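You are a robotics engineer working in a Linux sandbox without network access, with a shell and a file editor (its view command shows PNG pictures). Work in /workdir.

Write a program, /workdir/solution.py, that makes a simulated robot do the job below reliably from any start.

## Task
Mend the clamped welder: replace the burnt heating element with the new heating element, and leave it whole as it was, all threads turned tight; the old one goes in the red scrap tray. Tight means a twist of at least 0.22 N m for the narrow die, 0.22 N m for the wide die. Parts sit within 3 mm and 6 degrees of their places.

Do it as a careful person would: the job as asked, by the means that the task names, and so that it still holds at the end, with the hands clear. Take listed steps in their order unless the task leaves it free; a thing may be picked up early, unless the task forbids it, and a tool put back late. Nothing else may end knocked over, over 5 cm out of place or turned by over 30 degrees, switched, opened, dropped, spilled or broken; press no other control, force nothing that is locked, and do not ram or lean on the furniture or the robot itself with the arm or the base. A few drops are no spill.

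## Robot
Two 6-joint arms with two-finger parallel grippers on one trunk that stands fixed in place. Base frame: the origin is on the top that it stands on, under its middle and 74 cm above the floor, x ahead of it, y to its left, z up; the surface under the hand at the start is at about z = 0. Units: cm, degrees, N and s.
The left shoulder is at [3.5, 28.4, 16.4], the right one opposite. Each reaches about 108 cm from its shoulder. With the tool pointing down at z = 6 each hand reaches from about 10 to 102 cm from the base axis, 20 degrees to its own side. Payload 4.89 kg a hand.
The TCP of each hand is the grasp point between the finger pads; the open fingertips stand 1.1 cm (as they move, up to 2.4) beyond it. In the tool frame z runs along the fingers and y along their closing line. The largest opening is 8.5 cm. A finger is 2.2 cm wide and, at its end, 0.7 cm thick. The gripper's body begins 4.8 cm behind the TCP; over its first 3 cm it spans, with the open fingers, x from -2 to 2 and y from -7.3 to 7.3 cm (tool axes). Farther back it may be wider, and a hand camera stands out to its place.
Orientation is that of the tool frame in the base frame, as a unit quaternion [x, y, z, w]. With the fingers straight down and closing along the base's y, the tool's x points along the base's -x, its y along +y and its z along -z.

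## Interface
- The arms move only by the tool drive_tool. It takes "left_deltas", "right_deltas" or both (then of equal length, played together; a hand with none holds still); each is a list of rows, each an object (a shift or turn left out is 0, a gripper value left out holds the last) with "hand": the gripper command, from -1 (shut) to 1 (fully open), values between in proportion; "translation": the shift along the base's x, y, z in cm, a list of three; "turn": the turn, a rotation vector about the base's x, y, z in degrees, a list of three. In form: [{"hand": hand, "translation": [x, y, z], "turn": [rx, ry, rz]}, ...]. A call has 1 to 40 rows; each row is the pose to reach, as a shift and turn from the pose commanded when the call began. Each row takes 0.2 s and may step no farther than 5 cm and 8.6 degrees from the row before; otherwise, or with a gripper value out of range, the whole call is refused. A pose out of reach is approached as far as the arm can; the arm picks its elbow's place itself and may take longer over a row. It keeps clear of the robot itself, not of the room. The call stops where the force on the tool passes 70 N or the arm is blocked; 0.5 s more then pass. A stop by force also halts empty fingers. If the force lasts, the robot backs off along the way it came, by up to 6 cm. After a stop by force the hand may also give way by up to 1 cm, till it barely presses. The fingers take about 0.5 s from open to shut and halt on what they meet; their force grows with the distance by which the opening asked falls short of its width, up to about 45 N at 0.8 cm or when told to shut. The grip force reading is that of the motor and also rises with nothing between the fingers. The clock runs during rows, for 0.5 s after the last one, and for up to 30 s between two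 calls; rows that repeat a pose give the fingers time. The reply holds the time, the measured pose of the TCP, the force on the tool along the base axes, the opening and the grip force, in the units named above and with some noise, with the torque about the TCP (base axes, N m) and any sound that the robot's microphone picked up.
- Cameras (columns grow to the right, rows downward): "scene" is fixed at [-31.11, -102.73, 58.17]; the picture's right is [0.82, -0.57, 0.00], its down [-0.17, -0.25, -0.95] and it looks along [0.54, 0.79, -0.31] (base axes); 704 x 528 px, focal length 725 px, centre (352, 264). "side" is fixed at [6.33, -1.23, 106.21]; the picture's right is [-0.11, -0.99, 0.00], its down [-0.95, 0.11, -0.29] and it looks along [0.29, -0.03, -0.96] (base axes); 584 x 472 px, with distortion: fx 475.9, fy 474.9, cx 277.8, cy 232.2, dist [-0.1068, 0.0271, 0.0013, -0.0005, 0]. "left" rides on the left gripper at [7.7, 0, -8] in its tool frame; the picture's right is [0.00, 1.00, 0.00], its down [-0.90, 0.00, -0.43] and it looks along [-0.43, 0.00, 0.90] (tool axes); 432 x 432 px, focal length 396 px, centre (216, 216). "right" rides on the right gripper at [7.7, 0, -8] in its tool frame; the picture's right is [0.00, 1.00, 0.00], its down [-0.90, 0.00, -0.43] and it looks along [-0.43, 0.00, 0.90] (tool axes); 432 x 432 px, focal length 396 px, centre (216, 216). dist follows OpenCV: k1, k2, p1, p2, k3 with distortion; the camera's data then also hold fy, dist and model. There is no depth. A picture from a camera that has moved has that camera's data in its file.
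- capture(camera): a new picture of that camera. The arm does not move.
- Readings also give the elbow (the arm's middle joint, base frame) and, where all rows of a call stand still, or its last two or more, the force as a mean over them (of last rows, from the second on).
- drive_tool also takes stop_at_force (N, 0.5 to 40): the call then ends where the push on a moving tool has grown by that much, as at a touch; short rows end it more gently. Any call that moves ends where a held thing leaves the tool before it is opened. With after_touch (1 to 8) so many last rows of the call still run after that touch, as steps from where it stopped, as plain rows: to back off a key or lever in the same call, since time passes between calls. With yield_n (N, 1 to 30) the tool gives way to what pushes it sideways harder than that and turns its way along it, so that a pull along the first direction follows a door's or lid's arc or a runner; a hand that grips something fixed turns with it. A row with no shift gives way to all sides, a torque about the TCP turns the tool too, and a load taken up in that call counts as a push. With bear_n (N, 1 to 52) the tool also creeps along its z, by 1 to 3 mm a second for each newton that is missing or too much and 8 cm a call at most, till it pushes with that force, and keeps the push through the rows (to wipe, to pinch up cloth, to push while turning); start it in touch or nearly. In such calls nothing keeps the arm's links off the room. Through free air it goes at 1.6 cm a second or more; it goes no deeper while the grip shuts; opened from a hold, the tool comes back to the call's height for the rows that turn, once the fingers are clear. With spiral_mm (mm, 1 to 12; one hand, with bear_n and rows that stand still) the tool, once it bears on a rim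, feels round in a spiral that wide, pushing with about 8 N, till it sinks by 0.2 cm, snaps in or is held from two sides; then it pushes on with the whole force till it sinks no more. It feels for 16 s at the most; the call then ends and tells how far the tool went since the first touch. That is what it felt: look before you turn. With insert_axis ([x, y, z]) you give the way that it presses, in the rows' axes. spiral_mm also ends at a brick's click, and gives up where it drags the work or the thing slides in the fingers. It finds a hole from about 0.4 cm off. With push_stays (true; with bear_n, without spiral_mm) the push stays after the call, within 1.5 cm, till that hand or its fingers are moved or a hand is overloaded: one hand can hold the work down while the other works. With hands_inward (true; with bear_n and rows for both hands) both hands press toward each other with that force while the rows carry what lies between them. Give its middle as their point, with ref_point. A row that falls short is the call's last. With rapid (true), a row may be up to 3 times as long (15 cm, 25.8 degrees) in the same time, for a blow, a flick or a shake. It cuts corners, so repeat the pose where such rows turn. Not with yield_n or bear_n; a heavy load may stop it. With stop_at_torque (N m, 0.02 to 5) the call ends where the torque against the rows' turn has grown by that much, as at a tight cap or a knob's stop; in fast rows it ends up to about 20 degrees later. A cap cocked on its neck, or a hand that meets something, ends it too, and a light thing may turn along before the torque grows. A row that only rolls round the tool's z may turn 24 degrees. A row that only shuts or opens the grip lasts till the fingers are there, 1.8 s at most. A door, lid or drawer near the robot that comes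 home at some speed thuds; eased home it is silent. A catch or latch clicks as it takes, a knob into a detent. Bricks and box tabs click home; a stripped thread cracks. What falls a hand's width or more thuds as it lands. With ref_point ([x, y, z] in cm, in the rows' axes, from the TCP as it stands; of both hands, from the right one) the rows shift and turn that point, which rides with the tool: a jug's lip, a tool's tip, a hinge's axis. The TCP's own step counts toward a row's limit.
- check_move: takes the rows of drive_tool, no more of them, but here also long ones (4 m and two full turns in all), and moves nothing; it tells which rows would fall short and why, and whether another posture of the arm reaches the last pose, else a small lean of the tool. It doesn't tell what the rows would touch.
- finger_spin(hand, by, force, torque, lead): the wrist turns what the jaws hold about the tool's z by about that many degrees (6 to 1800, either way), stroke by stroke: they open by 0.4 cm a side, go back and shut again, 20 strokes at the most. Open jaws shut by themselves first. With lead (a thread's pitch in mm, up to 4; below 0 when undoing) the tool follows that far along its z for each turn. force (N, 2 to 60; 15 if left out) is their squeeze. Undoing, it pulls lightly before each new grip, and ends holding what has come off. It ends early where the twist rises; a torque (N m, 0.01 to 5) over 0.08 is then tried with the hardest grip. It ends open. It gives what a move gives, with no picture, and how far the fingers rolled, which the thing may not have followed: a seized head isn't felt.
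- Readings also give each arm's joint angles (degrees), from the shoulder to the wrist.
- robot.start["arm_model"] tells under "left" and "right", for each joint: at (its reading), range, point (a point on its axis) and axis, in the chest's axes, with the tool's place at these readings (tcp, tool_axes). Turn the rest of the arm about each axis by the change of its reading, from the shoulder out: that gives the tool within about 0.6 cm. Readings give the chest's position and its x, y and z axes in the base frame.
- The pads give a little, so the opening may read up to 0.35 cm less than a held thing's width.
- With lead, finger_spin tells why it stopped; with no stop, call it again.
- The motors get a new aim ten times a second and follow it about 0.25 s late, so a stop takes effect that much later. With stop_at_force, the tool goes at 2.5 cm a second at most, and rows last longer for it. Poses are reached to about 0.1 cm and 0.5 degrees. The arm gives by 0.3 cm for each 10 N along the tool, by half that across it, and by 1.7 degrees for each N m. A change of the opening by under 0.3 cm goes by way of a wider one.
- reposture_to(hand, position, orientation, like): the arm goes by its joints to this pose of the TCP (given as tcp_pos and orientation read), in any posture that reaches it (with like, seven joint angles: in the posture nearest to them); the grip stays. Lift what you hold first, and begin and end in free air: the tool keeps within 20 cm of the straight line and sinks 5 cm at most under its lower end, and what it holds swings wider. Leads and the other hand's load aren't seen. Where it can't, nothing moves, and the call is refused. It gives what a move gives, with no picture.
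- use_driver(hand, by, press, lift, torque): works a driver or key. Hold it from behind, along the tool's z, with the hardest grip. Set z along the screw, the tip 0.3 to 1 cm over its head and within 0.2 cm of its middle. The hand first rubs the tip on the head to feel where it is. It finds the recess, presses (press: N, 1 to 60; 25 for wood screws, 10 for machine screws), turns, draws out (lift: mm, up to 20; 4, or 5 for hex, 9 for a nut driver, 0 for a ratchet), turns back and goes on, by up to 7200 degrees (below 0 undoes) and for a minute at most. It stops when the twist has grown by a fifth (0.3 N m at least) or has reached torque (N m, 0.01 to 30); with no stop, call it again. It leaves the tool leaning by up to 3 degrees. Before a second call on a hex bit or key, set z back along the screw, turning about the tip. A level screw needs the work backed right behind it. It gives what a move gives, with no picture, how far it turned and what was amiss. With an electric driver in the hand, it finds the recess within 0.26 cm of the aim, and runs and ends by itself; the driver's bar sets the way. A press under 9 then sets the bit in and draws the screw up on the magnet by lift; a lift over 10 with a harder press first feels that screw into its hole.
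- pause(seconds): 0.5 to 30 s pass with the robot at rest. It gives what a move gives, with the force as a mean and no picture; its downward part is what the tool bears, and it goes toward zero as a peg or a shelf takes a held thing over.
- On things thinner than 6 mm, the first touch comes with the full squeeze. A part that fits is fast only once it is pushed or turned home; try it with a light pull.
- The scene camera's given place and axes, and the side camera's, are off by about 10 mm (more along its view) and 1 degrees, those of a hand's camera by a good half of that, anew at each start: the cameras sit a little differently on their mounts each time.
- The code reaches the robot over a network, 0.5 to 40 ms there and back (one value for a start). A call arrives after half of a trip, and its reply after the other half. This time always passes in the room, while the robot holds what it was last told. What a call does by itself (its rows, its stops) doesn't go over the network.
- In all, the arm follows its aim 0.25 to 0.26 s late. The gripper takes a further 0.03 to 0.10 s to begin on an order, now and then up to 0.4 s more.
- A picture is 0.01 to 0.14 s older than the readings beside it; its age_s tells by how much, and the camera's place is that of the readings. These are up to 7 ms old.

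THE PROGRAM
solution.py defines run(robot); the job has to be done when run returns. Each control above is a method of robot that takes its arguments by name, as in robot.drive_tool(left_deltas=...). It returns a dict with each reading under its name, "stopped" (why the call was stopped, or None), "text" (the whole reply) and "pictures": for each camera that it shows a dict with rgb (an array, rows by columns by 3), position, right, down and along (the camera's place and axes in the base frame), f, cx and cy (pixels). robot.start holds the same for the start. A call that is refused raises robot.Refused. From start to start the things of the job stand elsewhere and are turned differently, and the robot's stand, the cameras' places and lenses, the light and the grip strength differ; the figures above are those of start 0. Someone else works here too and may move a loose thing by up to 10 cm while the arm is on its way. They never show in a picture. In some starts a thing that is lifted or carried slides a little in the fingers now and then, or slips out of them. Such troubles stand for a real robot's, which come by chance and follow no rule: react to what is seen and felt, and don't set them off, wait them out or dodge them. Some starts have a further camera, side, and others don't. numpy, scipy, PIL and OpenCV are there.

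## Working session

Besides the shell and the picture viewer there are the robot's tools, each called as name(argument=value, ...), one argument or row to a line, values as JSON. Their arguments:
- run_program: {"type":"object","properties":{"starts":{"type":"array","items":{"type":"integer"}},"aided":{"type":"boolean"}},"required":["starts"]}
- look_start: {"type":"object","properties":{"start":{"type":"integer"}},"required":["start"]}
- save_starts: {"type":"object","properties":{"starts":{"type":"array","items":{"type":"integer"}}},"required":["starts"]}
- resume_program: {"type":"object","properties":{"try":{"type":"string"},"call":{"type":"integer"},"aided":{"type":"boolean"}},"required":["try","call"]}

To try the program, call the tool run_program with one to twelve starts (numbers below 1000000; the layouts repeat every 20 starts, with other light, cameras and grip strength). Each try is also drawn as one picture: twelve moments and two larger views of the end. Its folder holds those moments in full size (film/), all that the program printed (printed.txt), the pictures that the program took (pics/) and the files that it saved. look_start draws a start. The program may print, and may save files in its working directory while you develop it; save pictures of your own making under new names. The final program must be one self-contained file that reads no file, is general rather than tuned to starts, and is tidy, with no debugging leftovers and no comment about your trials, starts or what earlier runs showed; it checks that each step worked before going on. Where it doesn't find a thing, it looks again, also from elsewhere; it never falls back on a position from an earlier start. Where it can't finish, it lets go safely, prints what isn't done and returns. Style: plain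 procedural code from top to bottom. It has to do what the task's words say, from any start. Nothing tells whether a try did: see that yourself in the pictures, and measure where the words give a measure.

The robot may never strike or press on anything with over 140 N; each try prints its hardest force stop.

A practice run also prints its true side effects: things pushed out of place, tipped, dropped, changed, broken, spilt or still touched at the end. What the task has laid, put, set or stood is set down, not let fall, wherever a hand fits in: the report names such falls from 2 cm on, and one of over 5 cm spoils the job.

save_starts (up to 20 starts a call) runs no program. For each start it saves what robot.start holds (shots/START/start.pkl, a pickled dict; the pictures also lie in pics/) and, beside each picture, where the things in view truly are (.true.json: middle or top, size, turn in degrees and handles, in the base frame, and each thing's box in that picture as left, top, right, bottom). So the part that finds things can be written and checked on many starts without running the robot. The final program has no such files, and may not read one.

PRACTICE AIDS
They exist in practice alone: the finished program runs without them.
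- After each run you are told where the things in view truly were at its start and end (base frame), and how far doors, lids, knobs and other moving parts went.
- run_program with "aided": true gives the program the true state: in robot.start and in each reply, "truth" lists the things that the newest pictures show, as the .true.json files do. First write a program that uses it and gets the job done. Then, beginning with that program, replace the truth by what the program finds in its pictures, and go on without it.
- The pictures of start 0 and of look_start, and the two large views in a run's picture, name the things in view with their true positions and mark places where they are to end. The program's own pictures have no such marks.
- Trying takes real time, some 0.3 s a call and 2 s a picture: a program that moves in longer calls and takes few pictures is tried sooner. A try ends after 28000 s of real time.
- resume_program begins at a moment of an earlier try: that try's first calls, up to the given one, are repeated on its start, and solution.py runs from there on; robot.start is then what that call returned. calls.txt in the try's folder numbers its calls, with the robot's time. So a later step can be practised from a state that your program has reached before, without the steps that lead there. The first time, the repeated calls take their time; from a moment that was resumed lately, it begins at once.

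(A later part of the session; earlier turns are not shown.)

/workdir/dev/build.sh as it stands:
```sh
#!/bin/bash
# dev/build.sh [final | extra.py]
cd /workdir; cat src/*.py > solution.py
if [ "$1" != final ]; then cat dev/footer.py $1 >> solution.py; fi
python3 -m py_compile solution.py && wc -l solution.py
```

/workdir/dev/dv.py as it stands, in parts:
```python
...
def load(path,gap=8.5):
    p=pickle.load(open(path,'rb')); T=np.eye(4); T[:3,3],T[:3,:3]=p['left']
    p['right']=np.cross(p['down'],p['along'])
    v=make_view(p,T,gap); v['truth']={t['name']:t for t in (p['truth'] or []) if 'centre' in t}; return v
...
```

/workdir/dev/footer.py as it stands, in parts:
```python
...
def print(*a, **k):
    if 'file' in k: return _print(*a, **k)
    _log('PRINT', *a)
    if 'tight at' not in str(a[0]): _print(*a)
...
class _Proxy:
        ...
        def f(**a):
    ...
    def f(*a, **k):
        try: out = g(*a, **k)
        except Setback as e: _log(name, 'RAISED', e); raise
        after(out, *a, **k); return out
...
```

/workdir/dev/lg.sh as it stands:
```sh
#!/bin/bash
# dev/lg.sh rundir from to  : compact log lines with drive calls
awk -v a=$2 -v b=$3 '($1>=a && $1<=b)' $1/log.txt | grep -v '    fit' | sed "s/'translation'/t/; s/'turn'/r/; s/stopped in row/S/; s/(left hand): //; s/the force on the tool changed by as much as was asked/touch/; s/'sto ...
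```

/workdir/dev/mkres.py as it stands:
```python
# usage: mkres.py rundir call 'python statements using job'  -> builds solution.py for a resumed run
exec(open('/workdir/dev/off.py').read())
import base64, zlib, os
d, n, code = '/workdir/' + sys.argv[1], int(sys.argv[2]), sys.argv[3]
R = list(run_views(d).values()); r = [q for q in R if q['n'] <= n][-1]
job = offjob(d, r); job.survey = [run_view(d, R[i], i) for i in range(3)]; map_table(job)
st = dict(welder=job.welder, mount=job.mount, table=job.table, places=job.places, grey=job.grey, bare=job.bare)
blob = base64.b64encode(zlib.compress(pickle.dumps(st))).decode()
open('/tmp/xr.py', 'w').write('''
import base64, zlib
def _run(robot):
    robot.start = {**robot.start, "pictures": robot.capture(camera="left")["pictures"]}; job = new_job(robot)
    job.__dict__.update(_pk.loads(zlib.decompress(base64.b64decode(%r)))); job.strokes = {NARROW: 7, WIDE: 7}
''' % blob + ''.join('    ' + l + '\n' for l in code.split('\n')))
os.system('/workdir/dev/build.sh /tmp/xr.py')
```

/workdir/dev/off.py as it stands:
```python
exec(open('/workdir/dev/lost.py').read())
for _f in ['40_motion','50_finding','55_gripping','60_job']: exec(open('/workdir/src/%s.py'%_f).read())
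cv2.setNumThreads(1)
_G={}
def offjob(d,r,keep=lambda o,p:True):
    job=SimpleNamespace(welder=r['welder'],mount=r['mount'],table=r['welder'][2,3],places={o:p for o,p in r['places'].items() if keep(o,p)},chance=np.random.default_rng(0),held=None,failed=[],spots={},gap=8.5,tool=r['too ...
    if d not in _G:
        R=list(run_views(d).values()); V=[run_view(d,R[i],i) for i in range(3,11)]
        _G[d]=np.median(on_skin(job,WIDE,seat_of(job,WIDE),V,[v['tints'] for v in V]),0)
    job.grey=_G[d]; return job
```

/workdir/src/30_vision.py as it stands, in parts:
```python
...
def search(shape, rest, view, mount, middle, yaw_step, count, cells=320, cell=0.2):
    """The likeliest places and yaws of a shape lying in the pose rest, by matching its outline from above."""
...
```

View /workdir/runs/042_start209/film.png

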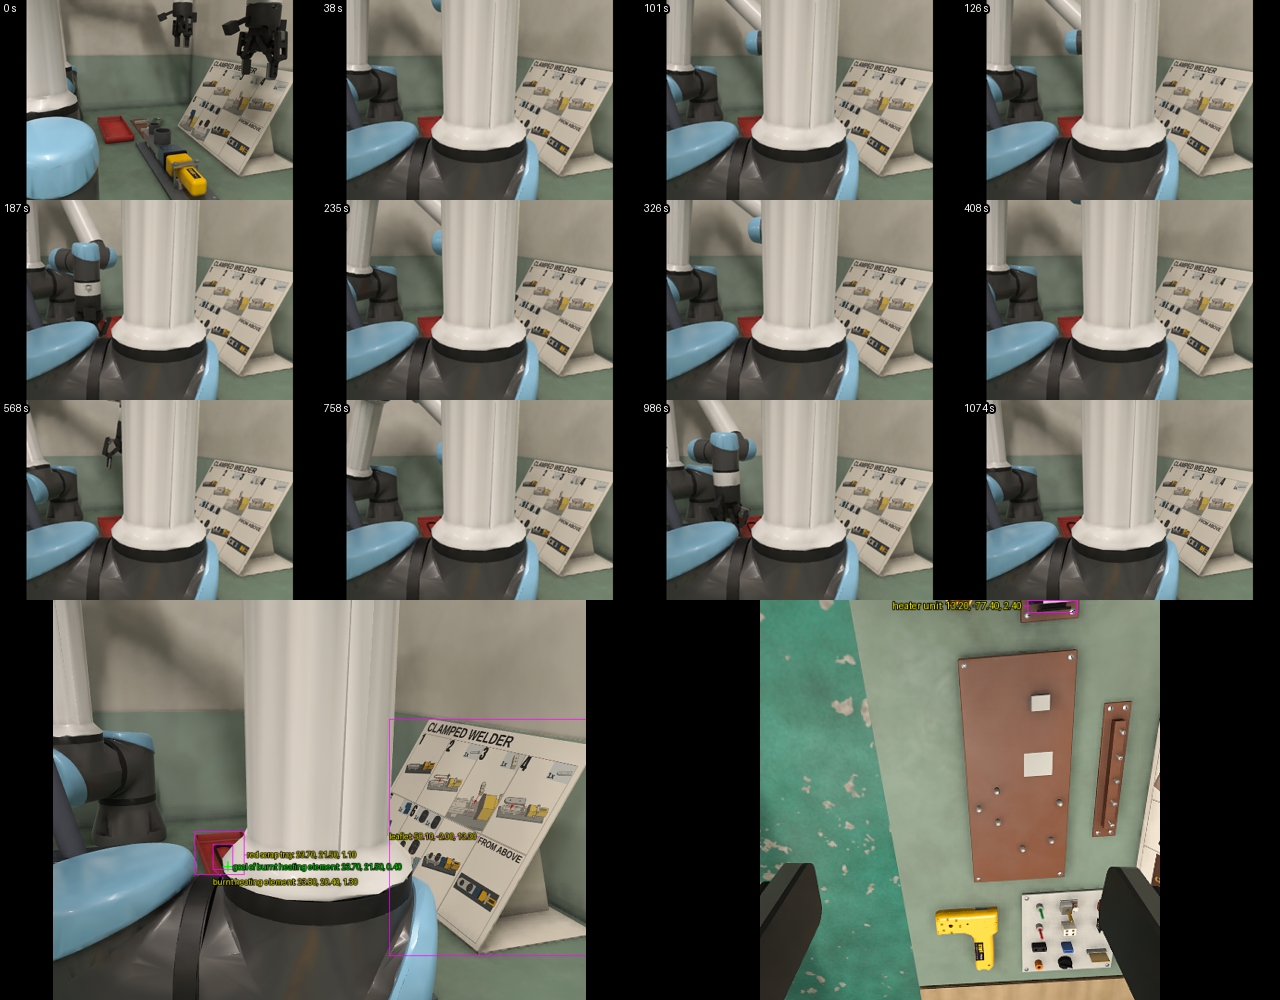

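```bash
cd /workdir; ls runs/042_start208 runs/042_start208/film; grep -v "s drive_tool$\|s capture$\|s check_move$" runs/042_start208/calls.txt | head; grep -n "force on the tool pass\|70 N\|too high\|overload" runs/03[134]*/log.txt | cut -c1-330 | head; grep -ho "stopped in row [0-9]* (left hand): .*" runs/03[134]*/log.txt | sed 's/stopped in row [0-9]* (left hand): //' | cut -c1-40 | sort | uniq -c
```

```text
runs/042_start208:
calls.txt
film
film.png
pics
printed.txt
solution.py

runs/042_start208/film:
00_0s.png
01_38s.png
02_87s.png
03_128s.png
04_162s.png
05_210s.png
06_261s.png
07_326s.png
08_406s.png
09_569s.png
10_701s.png
11_842s.png
runs/031_start122/log.txt:685: 511  929.7   . 1 {'hand': -1.0} {} [38.21, -7.06, 8.7] F [-1.0, -0.2, 0.4] T [-0.18, 0.5, 0.04] g 4.85 38.5 j 164.4 stopped in row 1 (left hand): the force on the tool passed its limit at 70 N (the readings
runs/033_start144/log.txt:222: 147  265.6   . 3 {'translation': [-3.62, -0.0, 0.03], 'turn': [-0.0, -0.0, -3.12]} {} [37.02, -6.46, 10.69] F [-0.1, -0.5, 0.3] T [0.01, -0.04, 0.0] g 6.34 0.4 j 163.5 stopped in row 3 (left hand): the force on the tool passed its limit at 70 N (the readings
runs/033_start144/log.txt:229: 151  269.6   . 22 {'translation': [-11.74, -0.52, -4.72], 'turn': [-0.46, 0.07, -106.34]} {} [37.73, -6.36, 10.72] F [5.0, 2.3, 0.0] T [-0.07, -0.04, 0.05] g 4.89 33.5 j 164.4 stopped in row 4 (left hand): the force on the tool passed its limit at 87 N (the readings
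      3 the arm was blocked (forearm on somethin
      1 the arm was blocked (hand on something o
      2 the arm was blocked; the commanded pose 
    771 the force on the tool changed by as much
      3 the force on the tool passed its limit a
      5 the held thing left the tool; the comman
     44 the torque grew by the amount asked; the
```

```bash
cd /workdir; python3 - <<'EOF'
import glob,cv2,numpy as np
ims=[]
for d in sorted(glob.glob('runs/042_*')):
    fs=sorted(glob.glob(d+'/pics/*_left.png'),key=lambda f:int(f.split('/')[-1].split('_')[0]))
    im=cv2.resize(cv2.imread(fs[-1]),(300,300)); cv2.putText(im,d[-3:],(4,18),0,0.6,(0,255,255),2); ims.append(im)
cv2.imwrite('dev/v1.png',np.vstack([np.hstack(ims[i:i+4]) for i in range(0,12,4)]))
EOF
```

```text
(no output)
```

View /workdir/dev/v1.png

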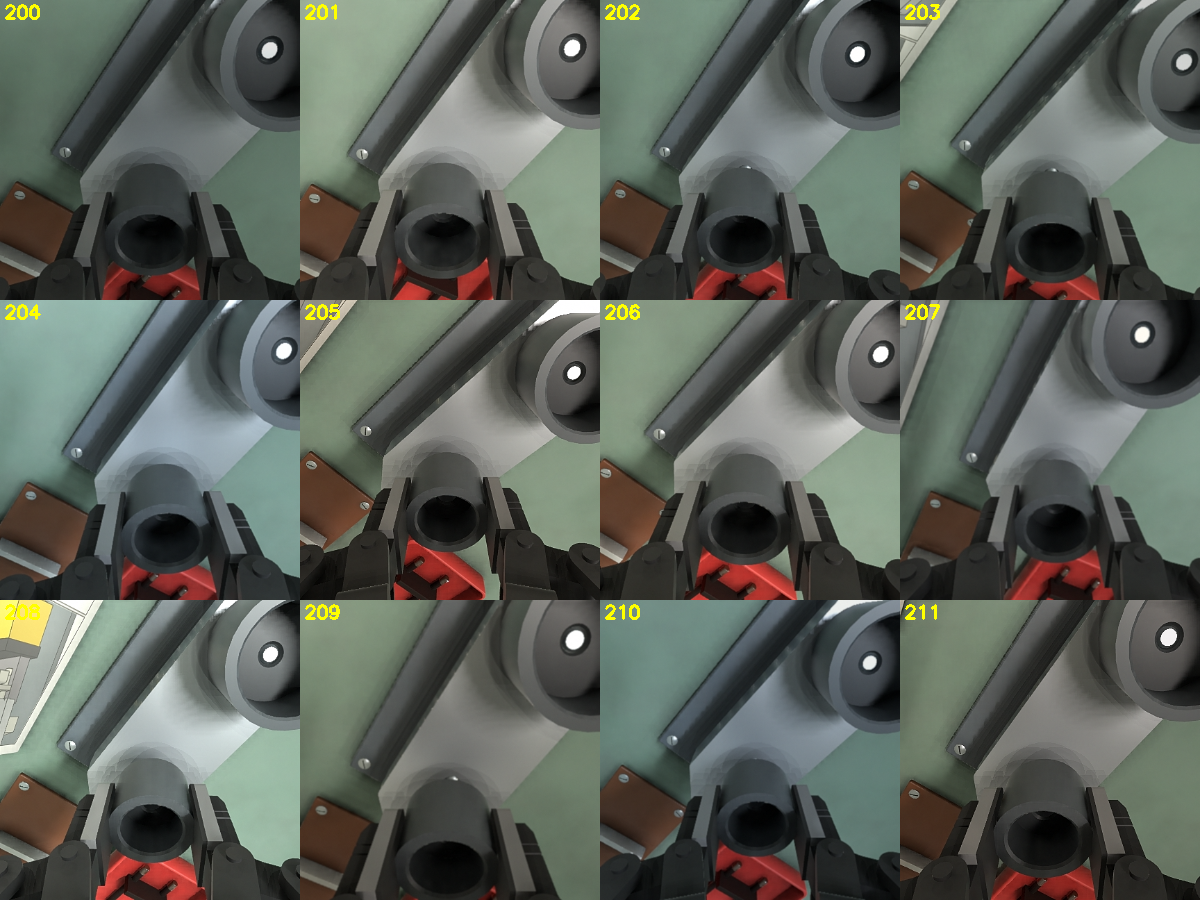

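run_program(
  starts=[212,213,214,215,216,217,218,219,1227,3348,5566,7789],
  aided=false,
)

```text
start 212: the program ran to its end; ended at 900 s after 515 calls; force stops 0; side effects: none; picture: runs/043_start212/film.png
truly, at the start (base frame, cm): new heating element middle [43.6, 21.9, 2.5], turned 72.0 degrees; upper half plate middle [38.2, -3.0, 4.8], turned -90.0 degrees; terminal guard middle [38.2, -14.1, 4.4], turned -90.0 degrees; narrow die middle [38.2, 1.0, 6.9], turned -90.0 degrees; wide die middle [38.2, -7.0, 7.2], turned -90.0 degrees; red scrap tray top [28.7, 21.5, 0.4], turned -90.0 degrees; leaflet middle [61.9, 5.2, 13.3], turned -93.0 degrees; red scrap tray middle [28.7, 21.5, 1.1], turned -90.0 degrees
truly, at the end (base frame, cm): new heating element middle [38.2, -5.3, 4.7], turned -90.0 degrees; upper half plate middle [38.2, -3.0, 4.8], turned -90.0 degrees; terminal guard middle [38.2, -14.1, 4.4], turned -90.0 degrees; narrow die middle [38.2, 1.0, 6.8], turned 2.0 degrees; wide die middle [38.2, -7.0, 7.2], turned 29.0 degrees; burnt heating element middle [28.8, 21.4, 1.3], turned -90.0 degrees; red scrap tray top [28.7, 21.5, 0.4], turned -90.0 degrees; leaflet middle [61.9, 5.2, 13.3], turned -93.0 degrees; red scrap tray middle [28.7, 21.5, 1.1], turned -90.0 degrees
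wide die: tight at 0.63 N m
setback: the fingers didn't close on the narrow die
narrow die: tight at 0.48 N m
The welder is mended.

start 213: the program ran to its end; ended at 845 s after 489 calls; force stops 0; side effects: none; picture: runs/043_start213/film.png
truly, at the start (base frame, cm): new heating element middle [46.8, 21.7, 0.9], turned -97.0 degrees; upper half plate middle [38.2, 7.0, 4.8], turned -90.0 degrees; terminal guard middle [38.2, -4.1, 4.4], turned -90.0 degrees; narrow die middle [38.2, 11.0, 6.9], turned -90.0 degrees; wide die middle [38.2, 3.0, 7.2], turned -90.0 degrees; red scrap tray top [28.7, 31.5, 0.4], turned -90.0 degrees; leaflet middle [62.3, 5.8, 13.3], turned -91.0 degrees; red scrap tray middle [28.7, 31.5, 1.1], turned -90.0 degrees
truly, at the end (base frame, cm): new heating element middle [38.2, 4.7, 4.7], turned -90.0 degrees; upper half plate middle [38.3, 6.9, 4.8], turned -90.0 degrees; terminal guard middle [38.2, -4.1, 4.4], turned -90.0 degrees; narrow die middle [38.2, 11.0, 6.8], turned 30.0 degrees; wide die middle [38.2, 3.0, 7.2], turned 6.0 degrees; burnt heating element middle [28.6, 31.4, 1.3], turned -90.0 degrees; red scrap tray top [28.7, 31.5, 0.4], turned -90.0 degrees; leaflet middle [62.3, 5.8, 13.3], turned -91.0 degrees; red scrap tray middle [28.7, 31.5, 1.1], turned -90.0 degrees
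wide die: tight at 0.49 N m
narrow die: tight at 0.47 N m
The welder is mended.

start 214: the program ran to its end; ended at 1124 s after 547 calls; force stops 0; side effects: none; picture: runs/043_start214/film.png
truly, at the start (base frame, cm): new heating element middle [42.1, 13.8, 2.0], turned -103.0 degrees; upper half plate middle [38.2, -3.0, 4.8], turned -90.0 degrees; terminal guard middle [38.2, -14.1, 4.4], turned -90.0 degrees; narrow die middle [38.2, 1.0, 6.9], turned -90.0 degrees; wide die middle [38.2, -7.0, 7.2], turned -90.0 degrees; red scrap tray top [28.7, 21.5, 0.4], turned -90.0 degrees; leaflet middle [59.9, 2.9, 13.3], turned -95.0 degrees; red scrap tray middle [28.7, 21.5, 1.1], turned -90.0 degrees
truly, at the end (base frame, cm): new heating element middle [42.1, 13.8, 2.0], turned -103.0 degrees; upper half plate middle [31.8, -6.5, 1.1], turned -90.0 degrees; porcelain bridge middle [38.2, -14.2, 5.1], turned -90.0 degrees; terminal guard middle [26.1, -16.5, 1.8], turned -90.0 degrees; narrow die middle [17.3, 1.0, 1.5], turned -167.0 degrees; wide die middle [16.7, -13.3, 1.8], turned -143.0 degrees; burnt heating element middle [38.1, -5.3, 4.7], turned -90.0 degrees; red scrap tray top [28.7, 21.5, 0.4], turned -90.0 degrees; leaflet middle [59.9, 2.9, 13.3], turned -95.0 degrees; red scrap tray middle [28.7, 21.5, 1.1], turned -90.0 degrees
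setback: the wide die slipped out of the fingers
setback: the upper half plate slipped out of the fingers
setback: the upper half plate had to be pushed clear
setback: the upper half plate had to be pushed clear
setback: the upper half plate had to be pushed clear
setback: the upper half plate had to be pushed clear
setback: the upper half plate had to be pushed clear
setback: the upper half plate had to be pushed clear
setback: the upper half plate had to be pushed clear
setback: the upper half plate had to be pushed clear
setback: the upper half plate had to be pushed clear
Stopped: too many setbacks with the upper half plate. Not done: take off the upper half plate; take off the porcelain bridge; put the burnt heating element in the tray; fit the new heating element; fit the porcelain bridge; fit the upper half plate; fit the terminal guard; screw on the wide die; screw on the narrow die.

start 215: the program ran to its end; ended at 929 s after 521 calls; force stops 0; side effects: none; picture: runs/043_start215/film.png
truly, at the start (base frame, cm): new heating element middle [45.5, 12.1, 1.3], turned -99.0 degrees; upper half plate middle [38.2, -3.0, 4.8], turned -90.0 degrees; terminal guard middle [38.2, -14.1, 4.4], turned -90.0 degrees; narrow die middle [38.2, 1.0, 6.9], turned -90.0 degrees; wide die middle [38.2, -7.0, 7.2], turned -90.0 degrees; red scrap tray top [28.7, 21.5, 0.4], turned -90.0 degrees; leaflet middle [62.5, -9.1, 13.3], turned -89.0 degrees; red scrap tray middle [28.7, 21.5, 1.1], turned -90.0 degrees
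truly, at the end (base frame, cm): new heating element middle [38.2, -5.3, 4.7], turned -90.0 degrees; upper half plate middle [38.2, -3.0, 4.8], turned -90.0 degrees; terminal guard middle [38.2, -14.1, 4.4], turned -90.0 degrees; narrow die middle [38.2, 1.0, 6.9], turned 32.0 degrees; wide die middle [38.2, -7.0, 7.2], turned 34.0 degrees; burnt heating element middle [28.7, 21.5, 1.3], turned -90.0 degrees; red scrap tray top [28.7, 21.5, 0.4], turned -90.0 degrees; leaflet middle [62.5, -9.1, 13.3], turned -89.0 degrees; red scrap tray middle [28.7, 21.5, 1.1], turned -90.0 degrees
setback: the fingers didn't close on the new heating element
wide die: tight at 0.43 N m
narrow die: tight at 0.48 N m
The welder is mended.

start 216: the program ran to its end; ended at 855 s after 487 calls; force stops 0; side effects: none; picture: runs/043_start216/film.png
truly, at the start (base frame, cm): new heating element middle [47.5, 30.8, 0.9], turned 87.0 degrees; upper half plate middle [38.2, 2.0, 4.8], turned -90.0 degrees; terminal guard middle [38.2, -9.1, 4.4], turned -90.0 degrees; narrow die middle [38.2, 6.0, 6.9], turned -90.0 degrees; wide die middle [38.2, -2.0, 7.2], turned -90.0 degrees; red scrap tray top [28.7, 26.5, 0.4], turned -90.0 degrees; leaflet middle [63.1, 3.0, 13.3], turned -90.0 degrees; red scrap tray middle [28.7, 26.5, 1.1], turned -90.0 degrees
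truly, at the end (base frame, cm): new heating element middle [38.2, -0.3, 4.7], turned -90.0 degrees; upper half plate middle [38.2, 1.9, 4.8], turned -90.0 degrees; terminal guard middle [38.2, -9.1, 4.4], turned -90.0 degrees; narrow die middle [38.2, 6.0, 6.8], turned 36.0 degrees; wide die middle [38.2, -2.0, 7.2], turned 34.0 degrees; burnt heating element middle [28.5, 26.4, 1.3], turned -90.0 degrees; red scrap tray top [28.7, 26.5, 0.4], turned -90.0 degrees; leaflet middle [63.1, 3.0, 13.3], turned -90.0 degrees; red scrap tray middle [28.7, 26.5, 1.1], turned -90.0 degrees
wide die: tight at 0.52 N m
narrow die: tight at 0.45 N m
The welder is mended.

start 217: the program ran to its end; ended at 936 s after 532 calls; force stops 0; side effects: none; picture: runs/043_start217/film.png
truly, at the start (base frame, cm): new heating element middle [43.9, 27.1, 2.4], turned 70.0 degrees; upper half plate middle [38.2, 2.0, 4.8], turned -90.0 degrees; terminal guard middle [38.2, -9.1, 4.4], turned -90.0 degrees; narrow die middle [38.2, 6.0, 6.9], turned -90.0 degrees; wide die middle [38.2, -2.0, 7.2], turned -90.0 degrees; red scrap tray top [28.7, 26.5, 0.4], turned -90.0 degrees; leaflet middle [62.3, 4.3, 13.3], turned -90.0 degrees; red scrap tray middle [28.7, 26.5, 1.1], turned -90.0 degrees
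truly, at the end (base frame, cm): new heating element middle [38.2, -0.4, 4.7], turned -90.0 degrees; upper half plate middle [38.2, 1.9, 4.8], turned -90.0 degrees; terminal guard middle [38.2, -9.1, 4.4], turned -90.0 degrees; narrow die middle [38.2, 6.0, 6.8], turned 35.0 degrees; wide die middle [38.2, -2.0, 7.2], turned 31.0 degrees; burnt heating element middle [28.6, 26.4, 1.3], turned -90.0 degrees; red scrap tray top [28.7, 26.5, 0.4], turned -90.0 degrees; leaflet middle [62.3, 4.3, 13.3], turned -90.0 degrees; red scrap tray middle [28.7, 26.5, 1.1], turned -90.0 degrees
setback: the fingers didn't close on the wide die
wide die: tight at 0.43 N m
narrow die: tight at 0.41 N m
The welder is mended.

start 218: the program ran to its end; ended at 935 s after 529 calls; force stops 0; side effects: none; picture: runs/043_start218/film.png
truly, at the start (base frame, cm): new heating element middle [40.7, 21.7, 2.5], turned -90.0 degrees; upper half plate middle [38.2, -3.0, 4.8], turned -90.0 degrees; terminal guard middle [38.2, -14.1, 4.4], turned -90.0 degrees; narrow die middle [38.2, 1.0, 6.9], turned -90.0 degrees; wide die middle [38.2, -7.0, 7.2], turned -90.0 degrees; red scrap tray top [28.7, 21.5, 0.4], turned -90.0 degrees; leaflet middle [57.0, 1.6, 13.3], turned -88.0 degrees; red scrap tray middle [28.7, 21.5, 1.1], turned -90.0 degrees
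truly, at the end (base frame, cm): upper half plate middle [38.2, -3.1, 4.8], turned -90.0 degrees; terminal guard middle [38.2, -14.1, 4.4], turned -90.0 degrees; narrow die middle [38.2, 1.0, 6.9], turned 30.0 degrees; wide die middle [38.2, -7.0, 7.2], turned 29.0 degrees; burnt heating element middle [28.8, 21.6, 0.9], turned -90.0 degrees; red scrap tray top [28.7, 21.5, 0.4], turned -90.0 degrees; leaflet middle [57.0, 1.6, 13.3], turned -88.0 degrees; red scrap tray middle [28.7, 21.5, 1.1], turned -90.0 degrees
setback: the burnt heating element slipped out of the fingers
wide die: tight at 0.56 N m
narrow die: tight at 0.43 N m
The welder is mended.

start 219: the program ran to its end; ended at 902 s after 510 calls; force stops 0; side effects: none; picture: runs/043_start219/film.png
truly, at the start (base frame, cm): new heating element middle [44.6, 31.1, 1.7], turned -115.0 degrees; upper half plate middle [38.2, -3.0, 4.8], turned -90.0 degrees; terminal guard middle [38.2, -14.1, 4.4], turned -90.0 degrees; narrow die middle [38.2, 1.0, 6.9], turned -90.0 degrees; wide die middle [38.2, -7.0, 7.2], turned -90.0 degrees; red scrap tray top [28.7, 21.5, 0.4], turned -90.0 degrees; leaflet middle [58.1, -4.6, 13.3], turned -90.0 degrees; red scrap tray middle [28.7, 21.5, 1.1], turned -90.0 degrees
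truly, at the end (base frame, cm): new heating element middle [38.2, -5.3, 4.7], turned -90.0 degrees; upper half plate middle [38.2, -3.0, 4.8], turned -90.0 degrees; terminal guard middle [38.2, -14.1, 4.4], turned -90.0 degrees; narrow die middle [38.2, 1.0, 6.8], turned -1.0 degrees; wide die middle [38.2, -7.0, 7.2], turned 33.0 degrees; red scrap tray top [28.7, 21.5, 0.4], turned -90.0 degrees; leaflet middle [58.1, -4.6, 13.3], turned -90.0 degrees; red scrap tray middle [28.7, 21.5, 1.1], turned -90.0 degrees
setback: the fingers didn't close on the wide die
wide die: tight at 0.48 N m
narrow die: tight at 0.42 N m
The welder is mended.

start 1227: the program ran to its end; ended at 894 s after 497 calls; force stops 0; side effects: none; picture: runs/043_start1227/film.png
truly, at the start (base frame, cm): new heating element middle [39.3, 25.8, 1.8], turned -179.0 degrees; upper half plate middle [28.2, -3.0, 4.8], turned -90.0 degrees; terminal guard middle [28.2, -14.1, 4.4], turned -90.0 degrees; narrow die middle [28.2, 1.0, 6.9], turned -90.0 degrees; wide die middle [28.2, -7.0, 7.2], turned -90.0 degrees; red scrap tray top [18.7, 21.5, 0.4], turned -90.0 degrees; leaflet middle [46.9, -4.8, 13.3], turned -91.0 degrees
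truly, at the end (base frame, cm): new heating element middle [28.2, -5.3, 4.7], turned -90.0 degrees; upper half plate middle [28.2, -3.1, 4.8], turned -90.0 degrees; terminal guard middle [28.2, -14.1, 4.4], turned -90.0 degrees; narrow die middle [28.2, 1.0, 6.9], turned 26.0 degrees; wide die middle [28.2, -7.0, 7.2], turned 37.0 degrees; burnt heating element middle [18.7, 20.1, 1.3], turned -90.0 degrees; red scrap tray top [18.7, 21.5, 0.4], turned -90.0 degrees; leaflet middle [47.3, -5.3, 13.3], turned -91.0 degrees; red scrap tray middle [18.7, 21.5, 1.1], turned -90.0 degrees; heater unit middle [8.2, -77.4, 2.4], turned -90.0 degrees
wide die: tight at 0.43 N m
narrow die: tight at 0.47 N m
The welder is mended.

start 3348: the program ran to its end; ended at 833 s after 472 calls; force stops 1, the hardest at 70 N; side effects: none; picture: runs/043_start3348/film.png
truly, at the start (base frame, cm): new heating element middle [35.7, 26.7, 2.5], turned -90.0 degrees; upper half plate middle [33.2, 2.0, 4.8], turned -90.0 degrees; terminal guard middle [33.2, -9.1, 4.4], turned -90.0 degrees; narrow die middle [33.2, 6.0, 6.9], turned -90.0 degrees; wide die middle [33.2, -2.0, 7.2], turned -90.0 degrees; red scrap tray top [23.7, 26.5, 0.4], turned -90.0 degrees; leaflet middle [50.8, -7.2, 13.3], turned -87.0 degrees; red scrap tray middle [23.7, 26.5, 1.1], turned -90.0 degrees
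truly, at the end (base frame, cm): new heating element middle [33.2, -0.3, 4.7], turned -90.0 degrees; upper half plate middle [33.2, 1.9, 4.8], turned -90.0 degrees; terminal guard middle [33.2, -9.1, 4.4], turned -90.0 degrees; narrow die middle [33.2, 6.0, 6.9], turned 29.0 degrees; wide die middle [33.2, -2.0, 7.2], turned 28.0 degrees; burnt heating element middle [23.7, 26.5, 1.3], turned -90.0 degrees; red scrap tray top [23.7, 26.5, 0.4], turned -90.0 degrees; leaflet middle [50.8, -7.2, 13.3], turned -87.0 degrees; red scrap tray middle [23.7, 26.5, 1.1], turned -90.0 degrees
wide die: tight at 0.65 N m
narrow die: tight at 0.40 N m
The welder is mended.

start 5566: the program ran to its end; ended at 829 s after 480 calls; force stops 0; side effects: none; picture: runs/043_start5566/film.png
truly, at the start (base frame, cm): new heating element middle [41.9, 20.5, 1.7], turned 109.0 degrees; upper half plate middle [33.2, 7.0, 4.8], turned -90.0 degrees; terminal guard middle [33.2, -4.1, 4.4], turned -90.0 degrees; narrow die middle [33.2, 11.0, 6.9], turned -90.0 degrees; wide die middle [33.2, 3.0, 7.2], turned -90.0 degrees; red scrap tray top [23.7, 31.5, 0.4], turned -90.0 degrees; leaflet middle [58.1, 8.0, 13.3], turned -90.0 degrees; red scrap tray middle [23.7, 31.5, 1.1], turned -90.0 degrees
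truly, at the end (base frame, cm): new heating element middle [33.2, 4.7, 4.7], turned -90.0 degrees; upper half plate middle [33.2, 6.9, 4.8], turned -90.0 degrees; terminal guard middle [33.2, -4.1, 4.4], turned -90.0 degrees; narrow die middle [33.2, 11.0, 6.8], turned 29.0 degrees; wide die middle [33.2, 3.0, 7.2], turned 33.0 degrees; burnt heating element middle [23.7, 31.6, 1.3], turned -90.0 degrees; red scrap tray top [23.7, 31.5, 0.4], turned -90.0 degrees; leaflet middle [58.1, 8.0, 13.3], turned -90.0 degrees; red scrap tray middle [23.7, 31.5, 1.1], turned -90.0 degrees
wide die: tight at 0.50 N m
narrow die: tight at 0.48 N m
The welder is mended.

start 7789: the program ran to its end; ended at 1037 s after 561 calls; force stops 0; side effects: none; picture: runs/043_start7789/film.png
truly, at the start (base frame, cm): new heating element middle [40.7, 22.7, 1.8], turned -115.0 degrees; upper half plate middle [33.2, -3.0, 4.8], turned -90.0 degrees; terminal guard middle [33.2, -14.1, 4.4], turned -90.0 degrees; narrow die middle [33.2, 1.0, 6.9], turned -90.0 degrees; wide die middle [33.2, -7.0, 7.2], turned -90.0 degrees; red scrap tray top [23.7, 21.5, 0.4], turned -90.0 degrees; leaflet middle [58.1, -2.0, 13.3], turned -90.0 degrees
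truly, at the end (base frame, cm): new heating element middle [33.2, -5.4, 4.7], turned -90.0 degrees; upper half plate middle [33.2, -3.1, 4.8], turned -90.0 degrees; terminal guard middle [33.2, -14.1, 4.4], turned -90.0 degrees; narrow die middle [33.2, 1.0, 6.8], turned 28.0 degrees; wide die middle [33.2, -7.0, 7.2], turned 29.0 degrees; burnt heating element middle [23.6, 21.6, 1.3], turned -90.0 degrees; red scrap tray top [23.7, 21.5, 0.4], turned -90.0 degrees; leaflet middle [58.1, -2.0, 13.3], turned -90.0 degrees; red scrap tray middle [23.7, 21.5, 1.1], turned -90.0 degrees; heater unit middle [13.2, -77.4, 2.4], turned -90.0 degrees
setback: the new heating element slipped out of the fingers
setback: the new heating element slipped out of the fingers
wide die: tight at 0.41 N m
narrow die: tight at 0.65 N m
The welder is mended.
```

```bash
cd /workdir; cp solution.py dev/solution_043.py; python3 - <<'EOF'
import glob,cv2,numpy as np
def pics(d): return sorted(glob.glob(d+'/pics/*_left.png'),key=lambda f:int(f.split('/')[-1].split('_')[0]))
a=pics('runs/043_start214'); b=pics('runs/043_start219')
ims=[cv2.resize(cv2.imread(f),(324,324)) for f in a[-5:-1]+[a[-6],a[-11],b[-1],b[-3]]]
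cv2.imwrite('dev/v1.png',np.vstack([np.hstack(ims[i:i+4]) for i in range(0,8,4)]))
EOF
dev/build.sh
```

```text
1746 solution.py
```

View /workdir/dev/v1.png

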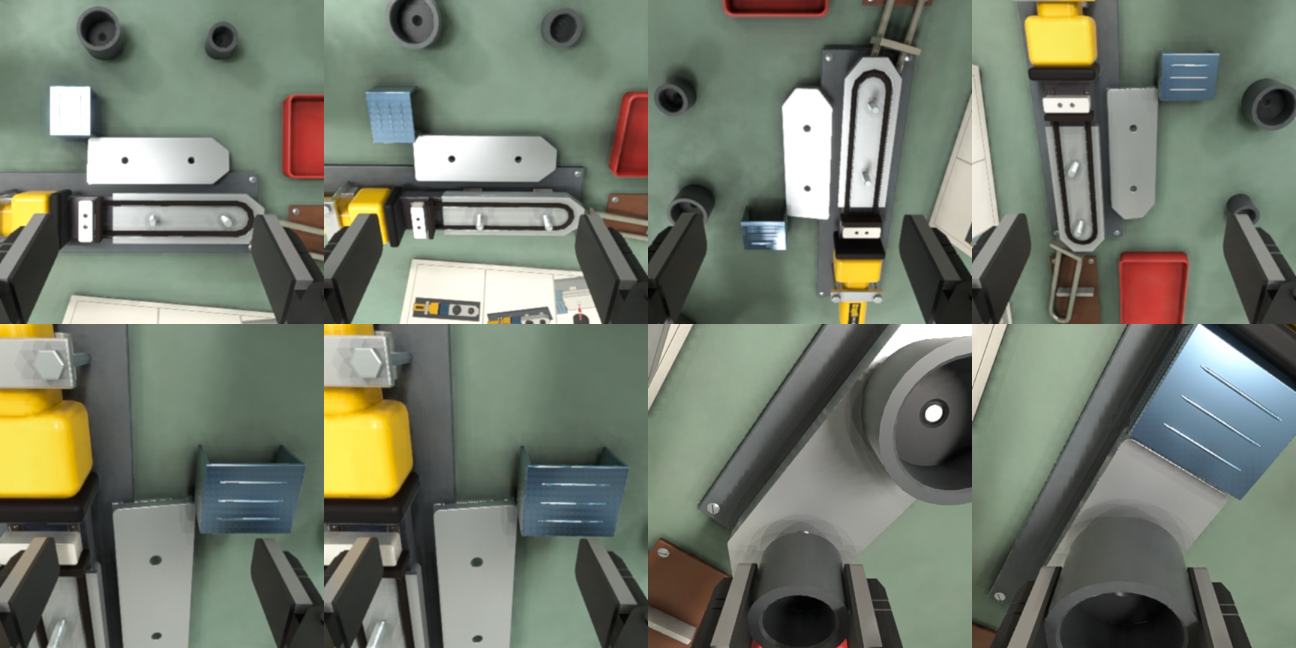

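run_program(
  starts=[214,208,1227],
  aided=true,
)

```text
start 214: the program ran to its end; ended at 860 s after 500 calls; force stops 0; side effects: none; picture: runs/044_start214/film.png
truly, at the start (base frame, cm): new heating element middle [42.1, 13.8, 2.0], turned -103.0 degrees; upper half plate middle [38.2, -3.0, 4.8], turned -90.0 degrees; terminal guard middle [38.2, -14.1, 4.4], turned -90.0 degrees; narrow die middle [38.2, 1.0, 6.9], turned -90.0 degrees; wide die middle [38.2, -7.0, 7.2], turned -90.0 degrees; red scrap tray top [28.7, 21.5, 0.4], turned -90.0 degrees; leaflet middle [59.9, 2.9, 13.3], turned -95.0 degrees; red scrap tray middle [28.7, 21.5, 1.1], turned -90.0 degrees
truly, at the end (base frame, cm): upper half plate middle [38.3, -3.0, 4.8], turned -90.0 degrees; terminal guard middle [38.2, -14.1, 4.4], turned -90.0 degrees; narrow die middle [38.2, 1.0, 6.8], turned 28.0 degrees; wide die middle [38.2, -7.0, 7.2], turned 30.0 degrees; burnt heating element middle [28.7, 21.5, 1.3], turned -90.0 degrees; red scrap tray top [28.7, 21.5, 0.4], turned -90.0 degrees; leaflet middle [59.9, 2.9, 13.3], turned -95.0 degrees; red scrap tray middle [28.7, 21.5, 1.1], turned -90.0 degrees
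The welder is mended.
t=860

start 208: the program ran to its end; ended at 827 s after 469 calls; force stops 0; side effects: none; picture: runs/044_start208/film.png
truly, at the start (base frame, cm): new heating element middle [35.7, 26.7, 2.5], turned -90.0 degrees; upper half plate middle [33.2, 2.0, 4.8], turned -90.0 degrees; terminal guard middle [33.2, -9.1, 4.4], turned -90.0 degrees; narrow die middle [33.2, 6.0, 6.9], turned -90.0 degrees; wide die middle [33.2, -2.0, 7.2], turned -90.0 degrees; red scrap tray top [23.7, 26.5, 0.4], turned -90.0 degrees; leaflet middle [50.8, -7.2, 13.3], turned -87.0 degrees
truly, at the end (base frame, cm): new heating element middle [33.2, -0.3, 4.7], turned -90.0 degrees; upper half plate middle [33.3, 2.0, 4.8], turned -90.0 degrees; terminal guard middle [33.2, -9.1, 4.4], turned -90.0 degrees; narrow die middle [33.2, 6.0, 6.8], turned 34.0 degrees; wide die middle [33.2, -2.0, 7.2], turned 30.0 degrees; burnt heating element middle [23.7, 26.5, 1.3], turned -90.0 degrees; red scrap tray top [23.7, 26.5, 0.4], turned -90.0 degrees; leaflet middle [50.8, -7.2, 13.3], turned -87.0 degrees; red scrap tray middle [23.7, 26.5, 1.1], turned -90.0 degrees
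The welder is mended.
t=827

start 1227: the program ran to its end; ended at 894 s after 495 calls; force stops 0; side effects: none; picture: runs/044_start1227/film.png
truly, at the start (base frame, cm): new heating element middle [39.3, 25.8, 1.8], turned -179.0 degrees; upper half plate middle [28.2, -3.0, 4.8], turned -90.0 degrees; terminal guard middle [28.2, -14.1, 4.4], turned -90.0 degrees; narrow die middle [28.2, 1.0, 6.9], turned -90.0 degrees; wide die middle [28.2, -7.0, 7.2], turned -90.0 degrees; red scrap tray top [18.7, 21.5, 0.4], turned -90.0 degrees; leaflet middle [46.9, -4.8, 13.3], turned -91.0 degrees
truly, at the end (base frame, cm): new heating element middle [28.2, -5.4, 4.7], turned -90.0 degrees; upper half plate middle [28.2, -3.1, 4.8], turned -90.0 degrees; terminal guard middle [28.2, -14.1, 4.4], turned -90.0 degrees; narrow die middle [28.2, 1.0, 6.8], turned 26.0 degrees; wide die middle [28.2, -7.0, 7.2], turned 32.0 degrees; burnt heating element middle [18.6, 21.6, 1.3], turned -90.0 degrees; red scrap tray top [18.7, 21.5, 0.4], turned -90.0 degrees; leaflet middle [47.3, -5.4, 13.3], turned -91.0 degrees; red scrap tray middle [18.7, 21.5, 1.1], turned -90.0 degrees; heater unit middle [8.2, -77.4, 2.4], turned -90.0 degrees
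The welder is mended.
t=894
```

```bash
cd /workdir; ls runs/043_start214/pics | grep left.png | tr '\n' ' ' | cut -c1-900; echo; grep -n capture runs/043_start214/calls.txt | awk '{printf "%s ", $1}' | sed 's/[0-9]*://g'; echo; echo LEAF; grep -n "leaflet" runs/044_start1227/log.txt | head -3; python3 - <<'EOF'
import pickle
R=pickle.load(open('/workdir/runs/044_start1227/rec.pkl','rb')); last=None
for r in R:
    t=r['truth'].get('leaflet')
    if t and (t['centre'],t['yaw'])!=last: last=(t['centre'],t['yaw']); print(r['n'],last,r['stack'][:4])
EOF
echo FORCE; python3 - <<'EOF'
import re
for d in ('044_start208','044_start214','044_start1227'):
    L=[]
    for l in open('/workdir/runs/%s/log.txt'%d):
        m=re.search(r" F \[([^\]]*)\] T \[([^\]]*)\]",l)
        if m:
            F=eval(m.group(1)); L.append((sum(x*x for x in F)**.5,l))
    for f,l in sorted(L,reverse=True)[:4]: print(d[-4:],'%.0f'%f,re.sub(' +',' ',l)[:170].strip())
EOF
```

```text
000_left.png 005_left.png 009_left.png 012_left.png 016_left.png 019_left.png 023_left.png 026_left.png 031_left.png 035_left.png 038_left.png 042_left.png 050_left.png 111_left.png 119_left.png 121_left.png 185_left.png 189_left.png 193_left.png 198_left.png 202_left.png 224_left.png 228_left.png 232_left.png 237_left.png 242_left.png 265_left.png 269_left.png 273_left.png 278_left.png 283_left.png 294_left.png 302_left.png 304_left.png 313_left.png 321_left.png 323_left.png 340_left.png 344_left.png 348_left.png 353_left.png 359_left.png 370_left.png 374_left.png 379_left.png 384_left.png 389_left.png 401_left.png 405_left.png 409_left.png 415_left.png 419_left.png 430_left.png 434_left.png 438_left.png 443_left.png 448_left.png 460_left.png 464_left.png 468_left.png 473_left.png 478_left.png 488_left.png 492_left.png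 496_left.png 501_left.png 506_left.png 516_left.png 520_left.png 524

4 7 10 13 16 19 22 26 29 32 35 42 91 98 100 156 160 164 169 172 192 196 200 205 209 230 234 238 243 247 258 265 267 276 283 285 301 305 309 314 319 330 334 338 343 347 359 363 367 372 376 386 390 394 399 403 415 419 423 428 432 442 446 450 455 459 469 473 477 482 486 496 500 504 509 513 523 527 531 536 540 
LEAF
7 ([46.9, -4.8, 13.3], -91.0) ['looks', 'find_welder', 'prepare', 'run']
287 ([47.3, -5.4, 13.3], -91.0) ['measure_in_hand', 'hover', 'fit_part', 'move_part']
FORCE
t208 12 327 582.7 . 26 {'translation': [0, 0, 0]} {'bear_n': 12} [33.26, 1.9, 6.33] F [-4.1, 1.5, 11.2] T [-0.07, -0.29, 0.06] g 5.61 37.8 j -50.3
t208 7 125 232.8 . 14 {'translation': [0.01, 0.01, 0.11], 'turn': [0.0, 0.0, 328.0]} {} [33.16, -1.95, 9.06] F [-2.8, 5.2, 4.0] T [0.0, -0.02, 0.01] g 4.83 35.5 j 164.4
t208 6 392 690.8 . 14 {'translation': [-0.0, 0.0, -0.11], 'turn': [0.0, 0.0, -328.0]} {'stop_at_torque': 0.2} [33.21, -2.01, 8.78] F [-2.8, 5.5, 2.0] T [-0.02, -0.06, 0.01] g 4
t208 6 371 649.1 . 14 {'translation': [-0.01, -0.04, -0.11], 'turn': [0.0, -0.0, -328.0]} {} [33.21, -2.04, 9.23] F [-0.9, 4.9, 3.4] T [-0.08, 0.04, 0.01] g 4.85 37.6 j -163.6
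t214 10 350 609.8 . 26 {'translation': [0, 0, 0]} {'bear_n': 12} [38.25, -2.96, 6.4] F [-1.7, 0.3, 9.7] T [-0.01, 0.29, 0.05] g 5.61 38.7 j -49.8
t214 7 460 784.1 . 1 {'translation': [0.0, 0.0, -0.15]} {} [38.25, 0.93, 9.33] F [-2.2, 1.2, 6.1] T [0.08, 0.08, 0.0] g 3.39 38.1 j 164.4
t214 7 461 787.4 . 14 {'translation': [0.07, 0.01, -0.11], 'turn': [0.0, 0.0, -328.0]} {} [38.28, 0.97, 9.22] F [-2.5, 4.5, 4.0] T [0.33, 0.11, 0.04] g 3.39 38.0 j -163.9
t214 6 293 535.5 . 26 {'translation': [0, 0, 0]} {'bear_n': 7} [38.23, -12.97, 6.36] F [-0.8, 3.9, 5.1] T [0.13, 0.08, 0.24] g 4.82 38.4 j -42.8
1227 8 49 96.5 . 14 {'translation': [0.01, -0.01, 0.11], 'turn': [-0.0, 0.0, 328.0]} {} [28.21, 1.0, 8.78] F [-5.3, -5.5, 2.3] T [0.05, 0.02, -0.03] g 3.48 36.3 j 163.9
1227 7 338 617.3 . 26 {'translation': [0, 0, 0]} {'bear_n': 12} [28.2, -3.0, 6.38] F [0.9, -1.4, 7.0] T [-0.16, 0.15, -0.05] g 5.61 36.3 j -41.8
1227 7 114 218.5 . 14 {'translation': [0.0, -0.01, 0.11], 'turn': [0.0, 0.0, 328.0]} {} [28.24, -7.09, 8.81] F [-1.6, -6.9, -0.7] T [-0.18, 0.06, -0.04] g 4.96 36.5 j 164.6
1227 7 407 732.9 . 1 {'hand': -1.0} {} [28.2, -6.97, 9.11] F [-5.8, -1.8, 3.1] T [0.02, -0.05, 0.02] g 5.02 37.1 j 163.5
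```

```bash
cd /workdir; dev/lg.sh runs/044_start1227 272 288 200 | grep -v check; python3 - <<'EOF'
import glob,cv2,numpy as np,json
def pics(d): return sorted(glob.glob(d+'/pics/*_left.png'),key=lambda f:int(f.split('/')[-1].split('_')[0]))
b=pics('runs/043_start219')
sel=[f for f in b if abs(json.load(open(f[:-3]+'json'))['position'][1]-22)<16][-8:]
print(sel)
ims=[cv2.resize(cv2.imread(f),(280,280)) for f in sel]
cv2.imwrite('dev/v1.png',np.vstack([np.hstack(ims[i:i+4]) for i in range(0,8,4)]))
EOF
python3 dev/mkres.py runs/044_start214 175 'job.places[WIDE] = upright(16.7, -13.3, job.table, -90); job.places[GUARD] = upright(26.1, -16.5, job.table, -90); job.places[UPPER] = upright(31.7, -6, 0, -90); globals()["TRIES"] = 3
locate(job, UPPER); move_part(job, UPPER, park)'
```

```text
 272  472.9   . 1 {t: [0, 0, 0]} [36.34, 18.86, 24.71] F [0.2, 0.1, -0.6] T [0.0, 0.02, -0.01] g 8.48 0.0 j 106.7 
 273  472.9 RECOG new heating element [260, 264, 268, 273] [39.32 25.95  1.08] y-178.5 t7.6 0.76 664
 273  472.9 LOCATE new heating element [39.32 25.95  1.08] y-178.5 t7.6 T [39.3, 25.8, 1.8] y-179.0 t7 z[-0.3, 3.9]
 274  472.9 GRIP new heating element True w 4.78 skew 0.0 up [0. 0. 1.] tool [31.92 25.49  4.22] y-178.5 t7.6
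 275  507.9   . 22 {t: [-2.32, 3.58, 0.0], r: [-4.42, -5.0, -159.7]} [34.07, 22.39, 24.72] F [-0.3, -0.1, -0.1] T [0.03, 0.02, -0.03] g 8.48 0.0 j -61.5 
 276  512.6   . 21 {t: [-1.58, 2.44, -14.55], r: [-0.28, 3.74, -108.94]} [32.41, 24.89, 10.12] F [-0.2, -0.5, -0.5] T [-0.01, 0.04, 0.04] g 8.48 0.1 j -166.6 
 277  512.6 CONFIRM new heating element [39.32 25.94  1.05] y-178.5 t7.4 d [ 0.    0.01 -0.03] T [39.3, 25.8, 1.8] y-179.0 t7 z[-0.3, 3.9]
 278  516.5   . 1 {'hand': 0.42} [32.41, 24.89, 10.12] F [-1.0, -0.3, 0.4] T [0.03, 0.0, 0.01] g 6.0 0.1 j -166.6 
 279  517.4   . 2 {t: [-0.14, 0.22, -1.96], r: [-0.62, -0.26, 0.06]} [32.29, 25.04, 8.17] F [-0.5, -0.2, 0.2] T [0.0, -0.01, 0.01] g 6.0 0.0 j -167.3 
 280  520.1   . 11 {t: [-0.37, 0.46, -3.97]} {saf: 8} [31.93, 25.53, 4.19] F [0.1, 0.5, -0.7] T [0.05, -0.04, -0.01] g 6.0 0.1 j -168.1 
 281  521.0   . 2 {t: [-0.01, -0.03, 0.01], r: [-0.04, 0.1, 0.05]} [31.94, 25.53, 4.21] F [-0.8, 0.6, 0.2] T [0.03, -0.01, -0.01] g 6.0 0.0 j -168.1 
 282  522.5   . 1 {'hand': -1.0} [31.94, 25.45, 4.19] F [0.6, -0.4, -0.3] T [0.01, 0.03, -0.02] g 4.8 36.9 j -167.9 
 283  523.8   . 2 {t: [0.0, 0.0, 0.5]} {saf: 20} [31.91, 25.45, 4.77] F [-0.3, 0.1, -1.3] T [0.0, 0.03, 0.0] g 4.8 36.7 j -167.9 
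 283  523.8 FEEL new heating element False [39.29 25.87  1.61] y-178.6 t7.3 seat [-31.23  10.99  -2.23]
 284  526.6   . 11 {t: [0.0, 0.0, 4.1]} {saf: 35} [31.99, 25.52, 8.86] F [0.2, -0.1, -0.3] T [-0.03, 0.03, 0.0] g 4.8 36.4 j -168.1 
 284  526.6 FEEL new heating element False [39.37 25.94  5.7 ] y-178.6 t7.3 seat [-31.3   11.07   1.86]
 285  531.8   . 22 {t: [-9.35, -26.13, 3.2], r: [-0.0, 0.0, -43.29]} [22.59, -0.64, 12.06] F [0.0, -0.4, -0.8] T [0.02, 0.02, 0.02] g 4.8 35.9 j -167.6 
 286  536.5   . 21 {t: [5.66, -12.37, -0.5], r: [-3.85, -8.43, 131.88]} [28.26, -12.94, 11.53] F [0.3, 0.1, -0.1] T [-0.07, -0.01, 0.03] g 4.8 36.5 j -35.1 
 287  536.5 INHAND new heating element [0.17 0.13 0.11] [ 0.09  2.31 -0.2 ] [28.41 -5.46  9.14] y-90.4 t2.5 T [28.2, -5.4, 9.8] y-90.0 t1 z[8.7, 10.8]
 288  538.8   . 2 {t: [-0.06, 0.22, 0.18], r: [-2.46, 0.1, 0.36]} [28.16, -12.77, 11.73] F [-0.7, 0.1, -1.1] T [-0.03, -0.01, 0.01] g 4.8 36.4 j -35.3 
['runs/043_start219/pics/278_left.png', 'runs/043_start219/pics/285_left.png', 'runs/043_start219/pics/290_left.png', 'runs/043_start219/pics/294_left.png', 'runs/043_start219/pics/304_left.png', 'runs/043_start219/pics/309_left.png', 'runs/043_start219/pics/423_left.png', 'runs/043_start219/pics/494_left.png']
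1753 solution.py
```

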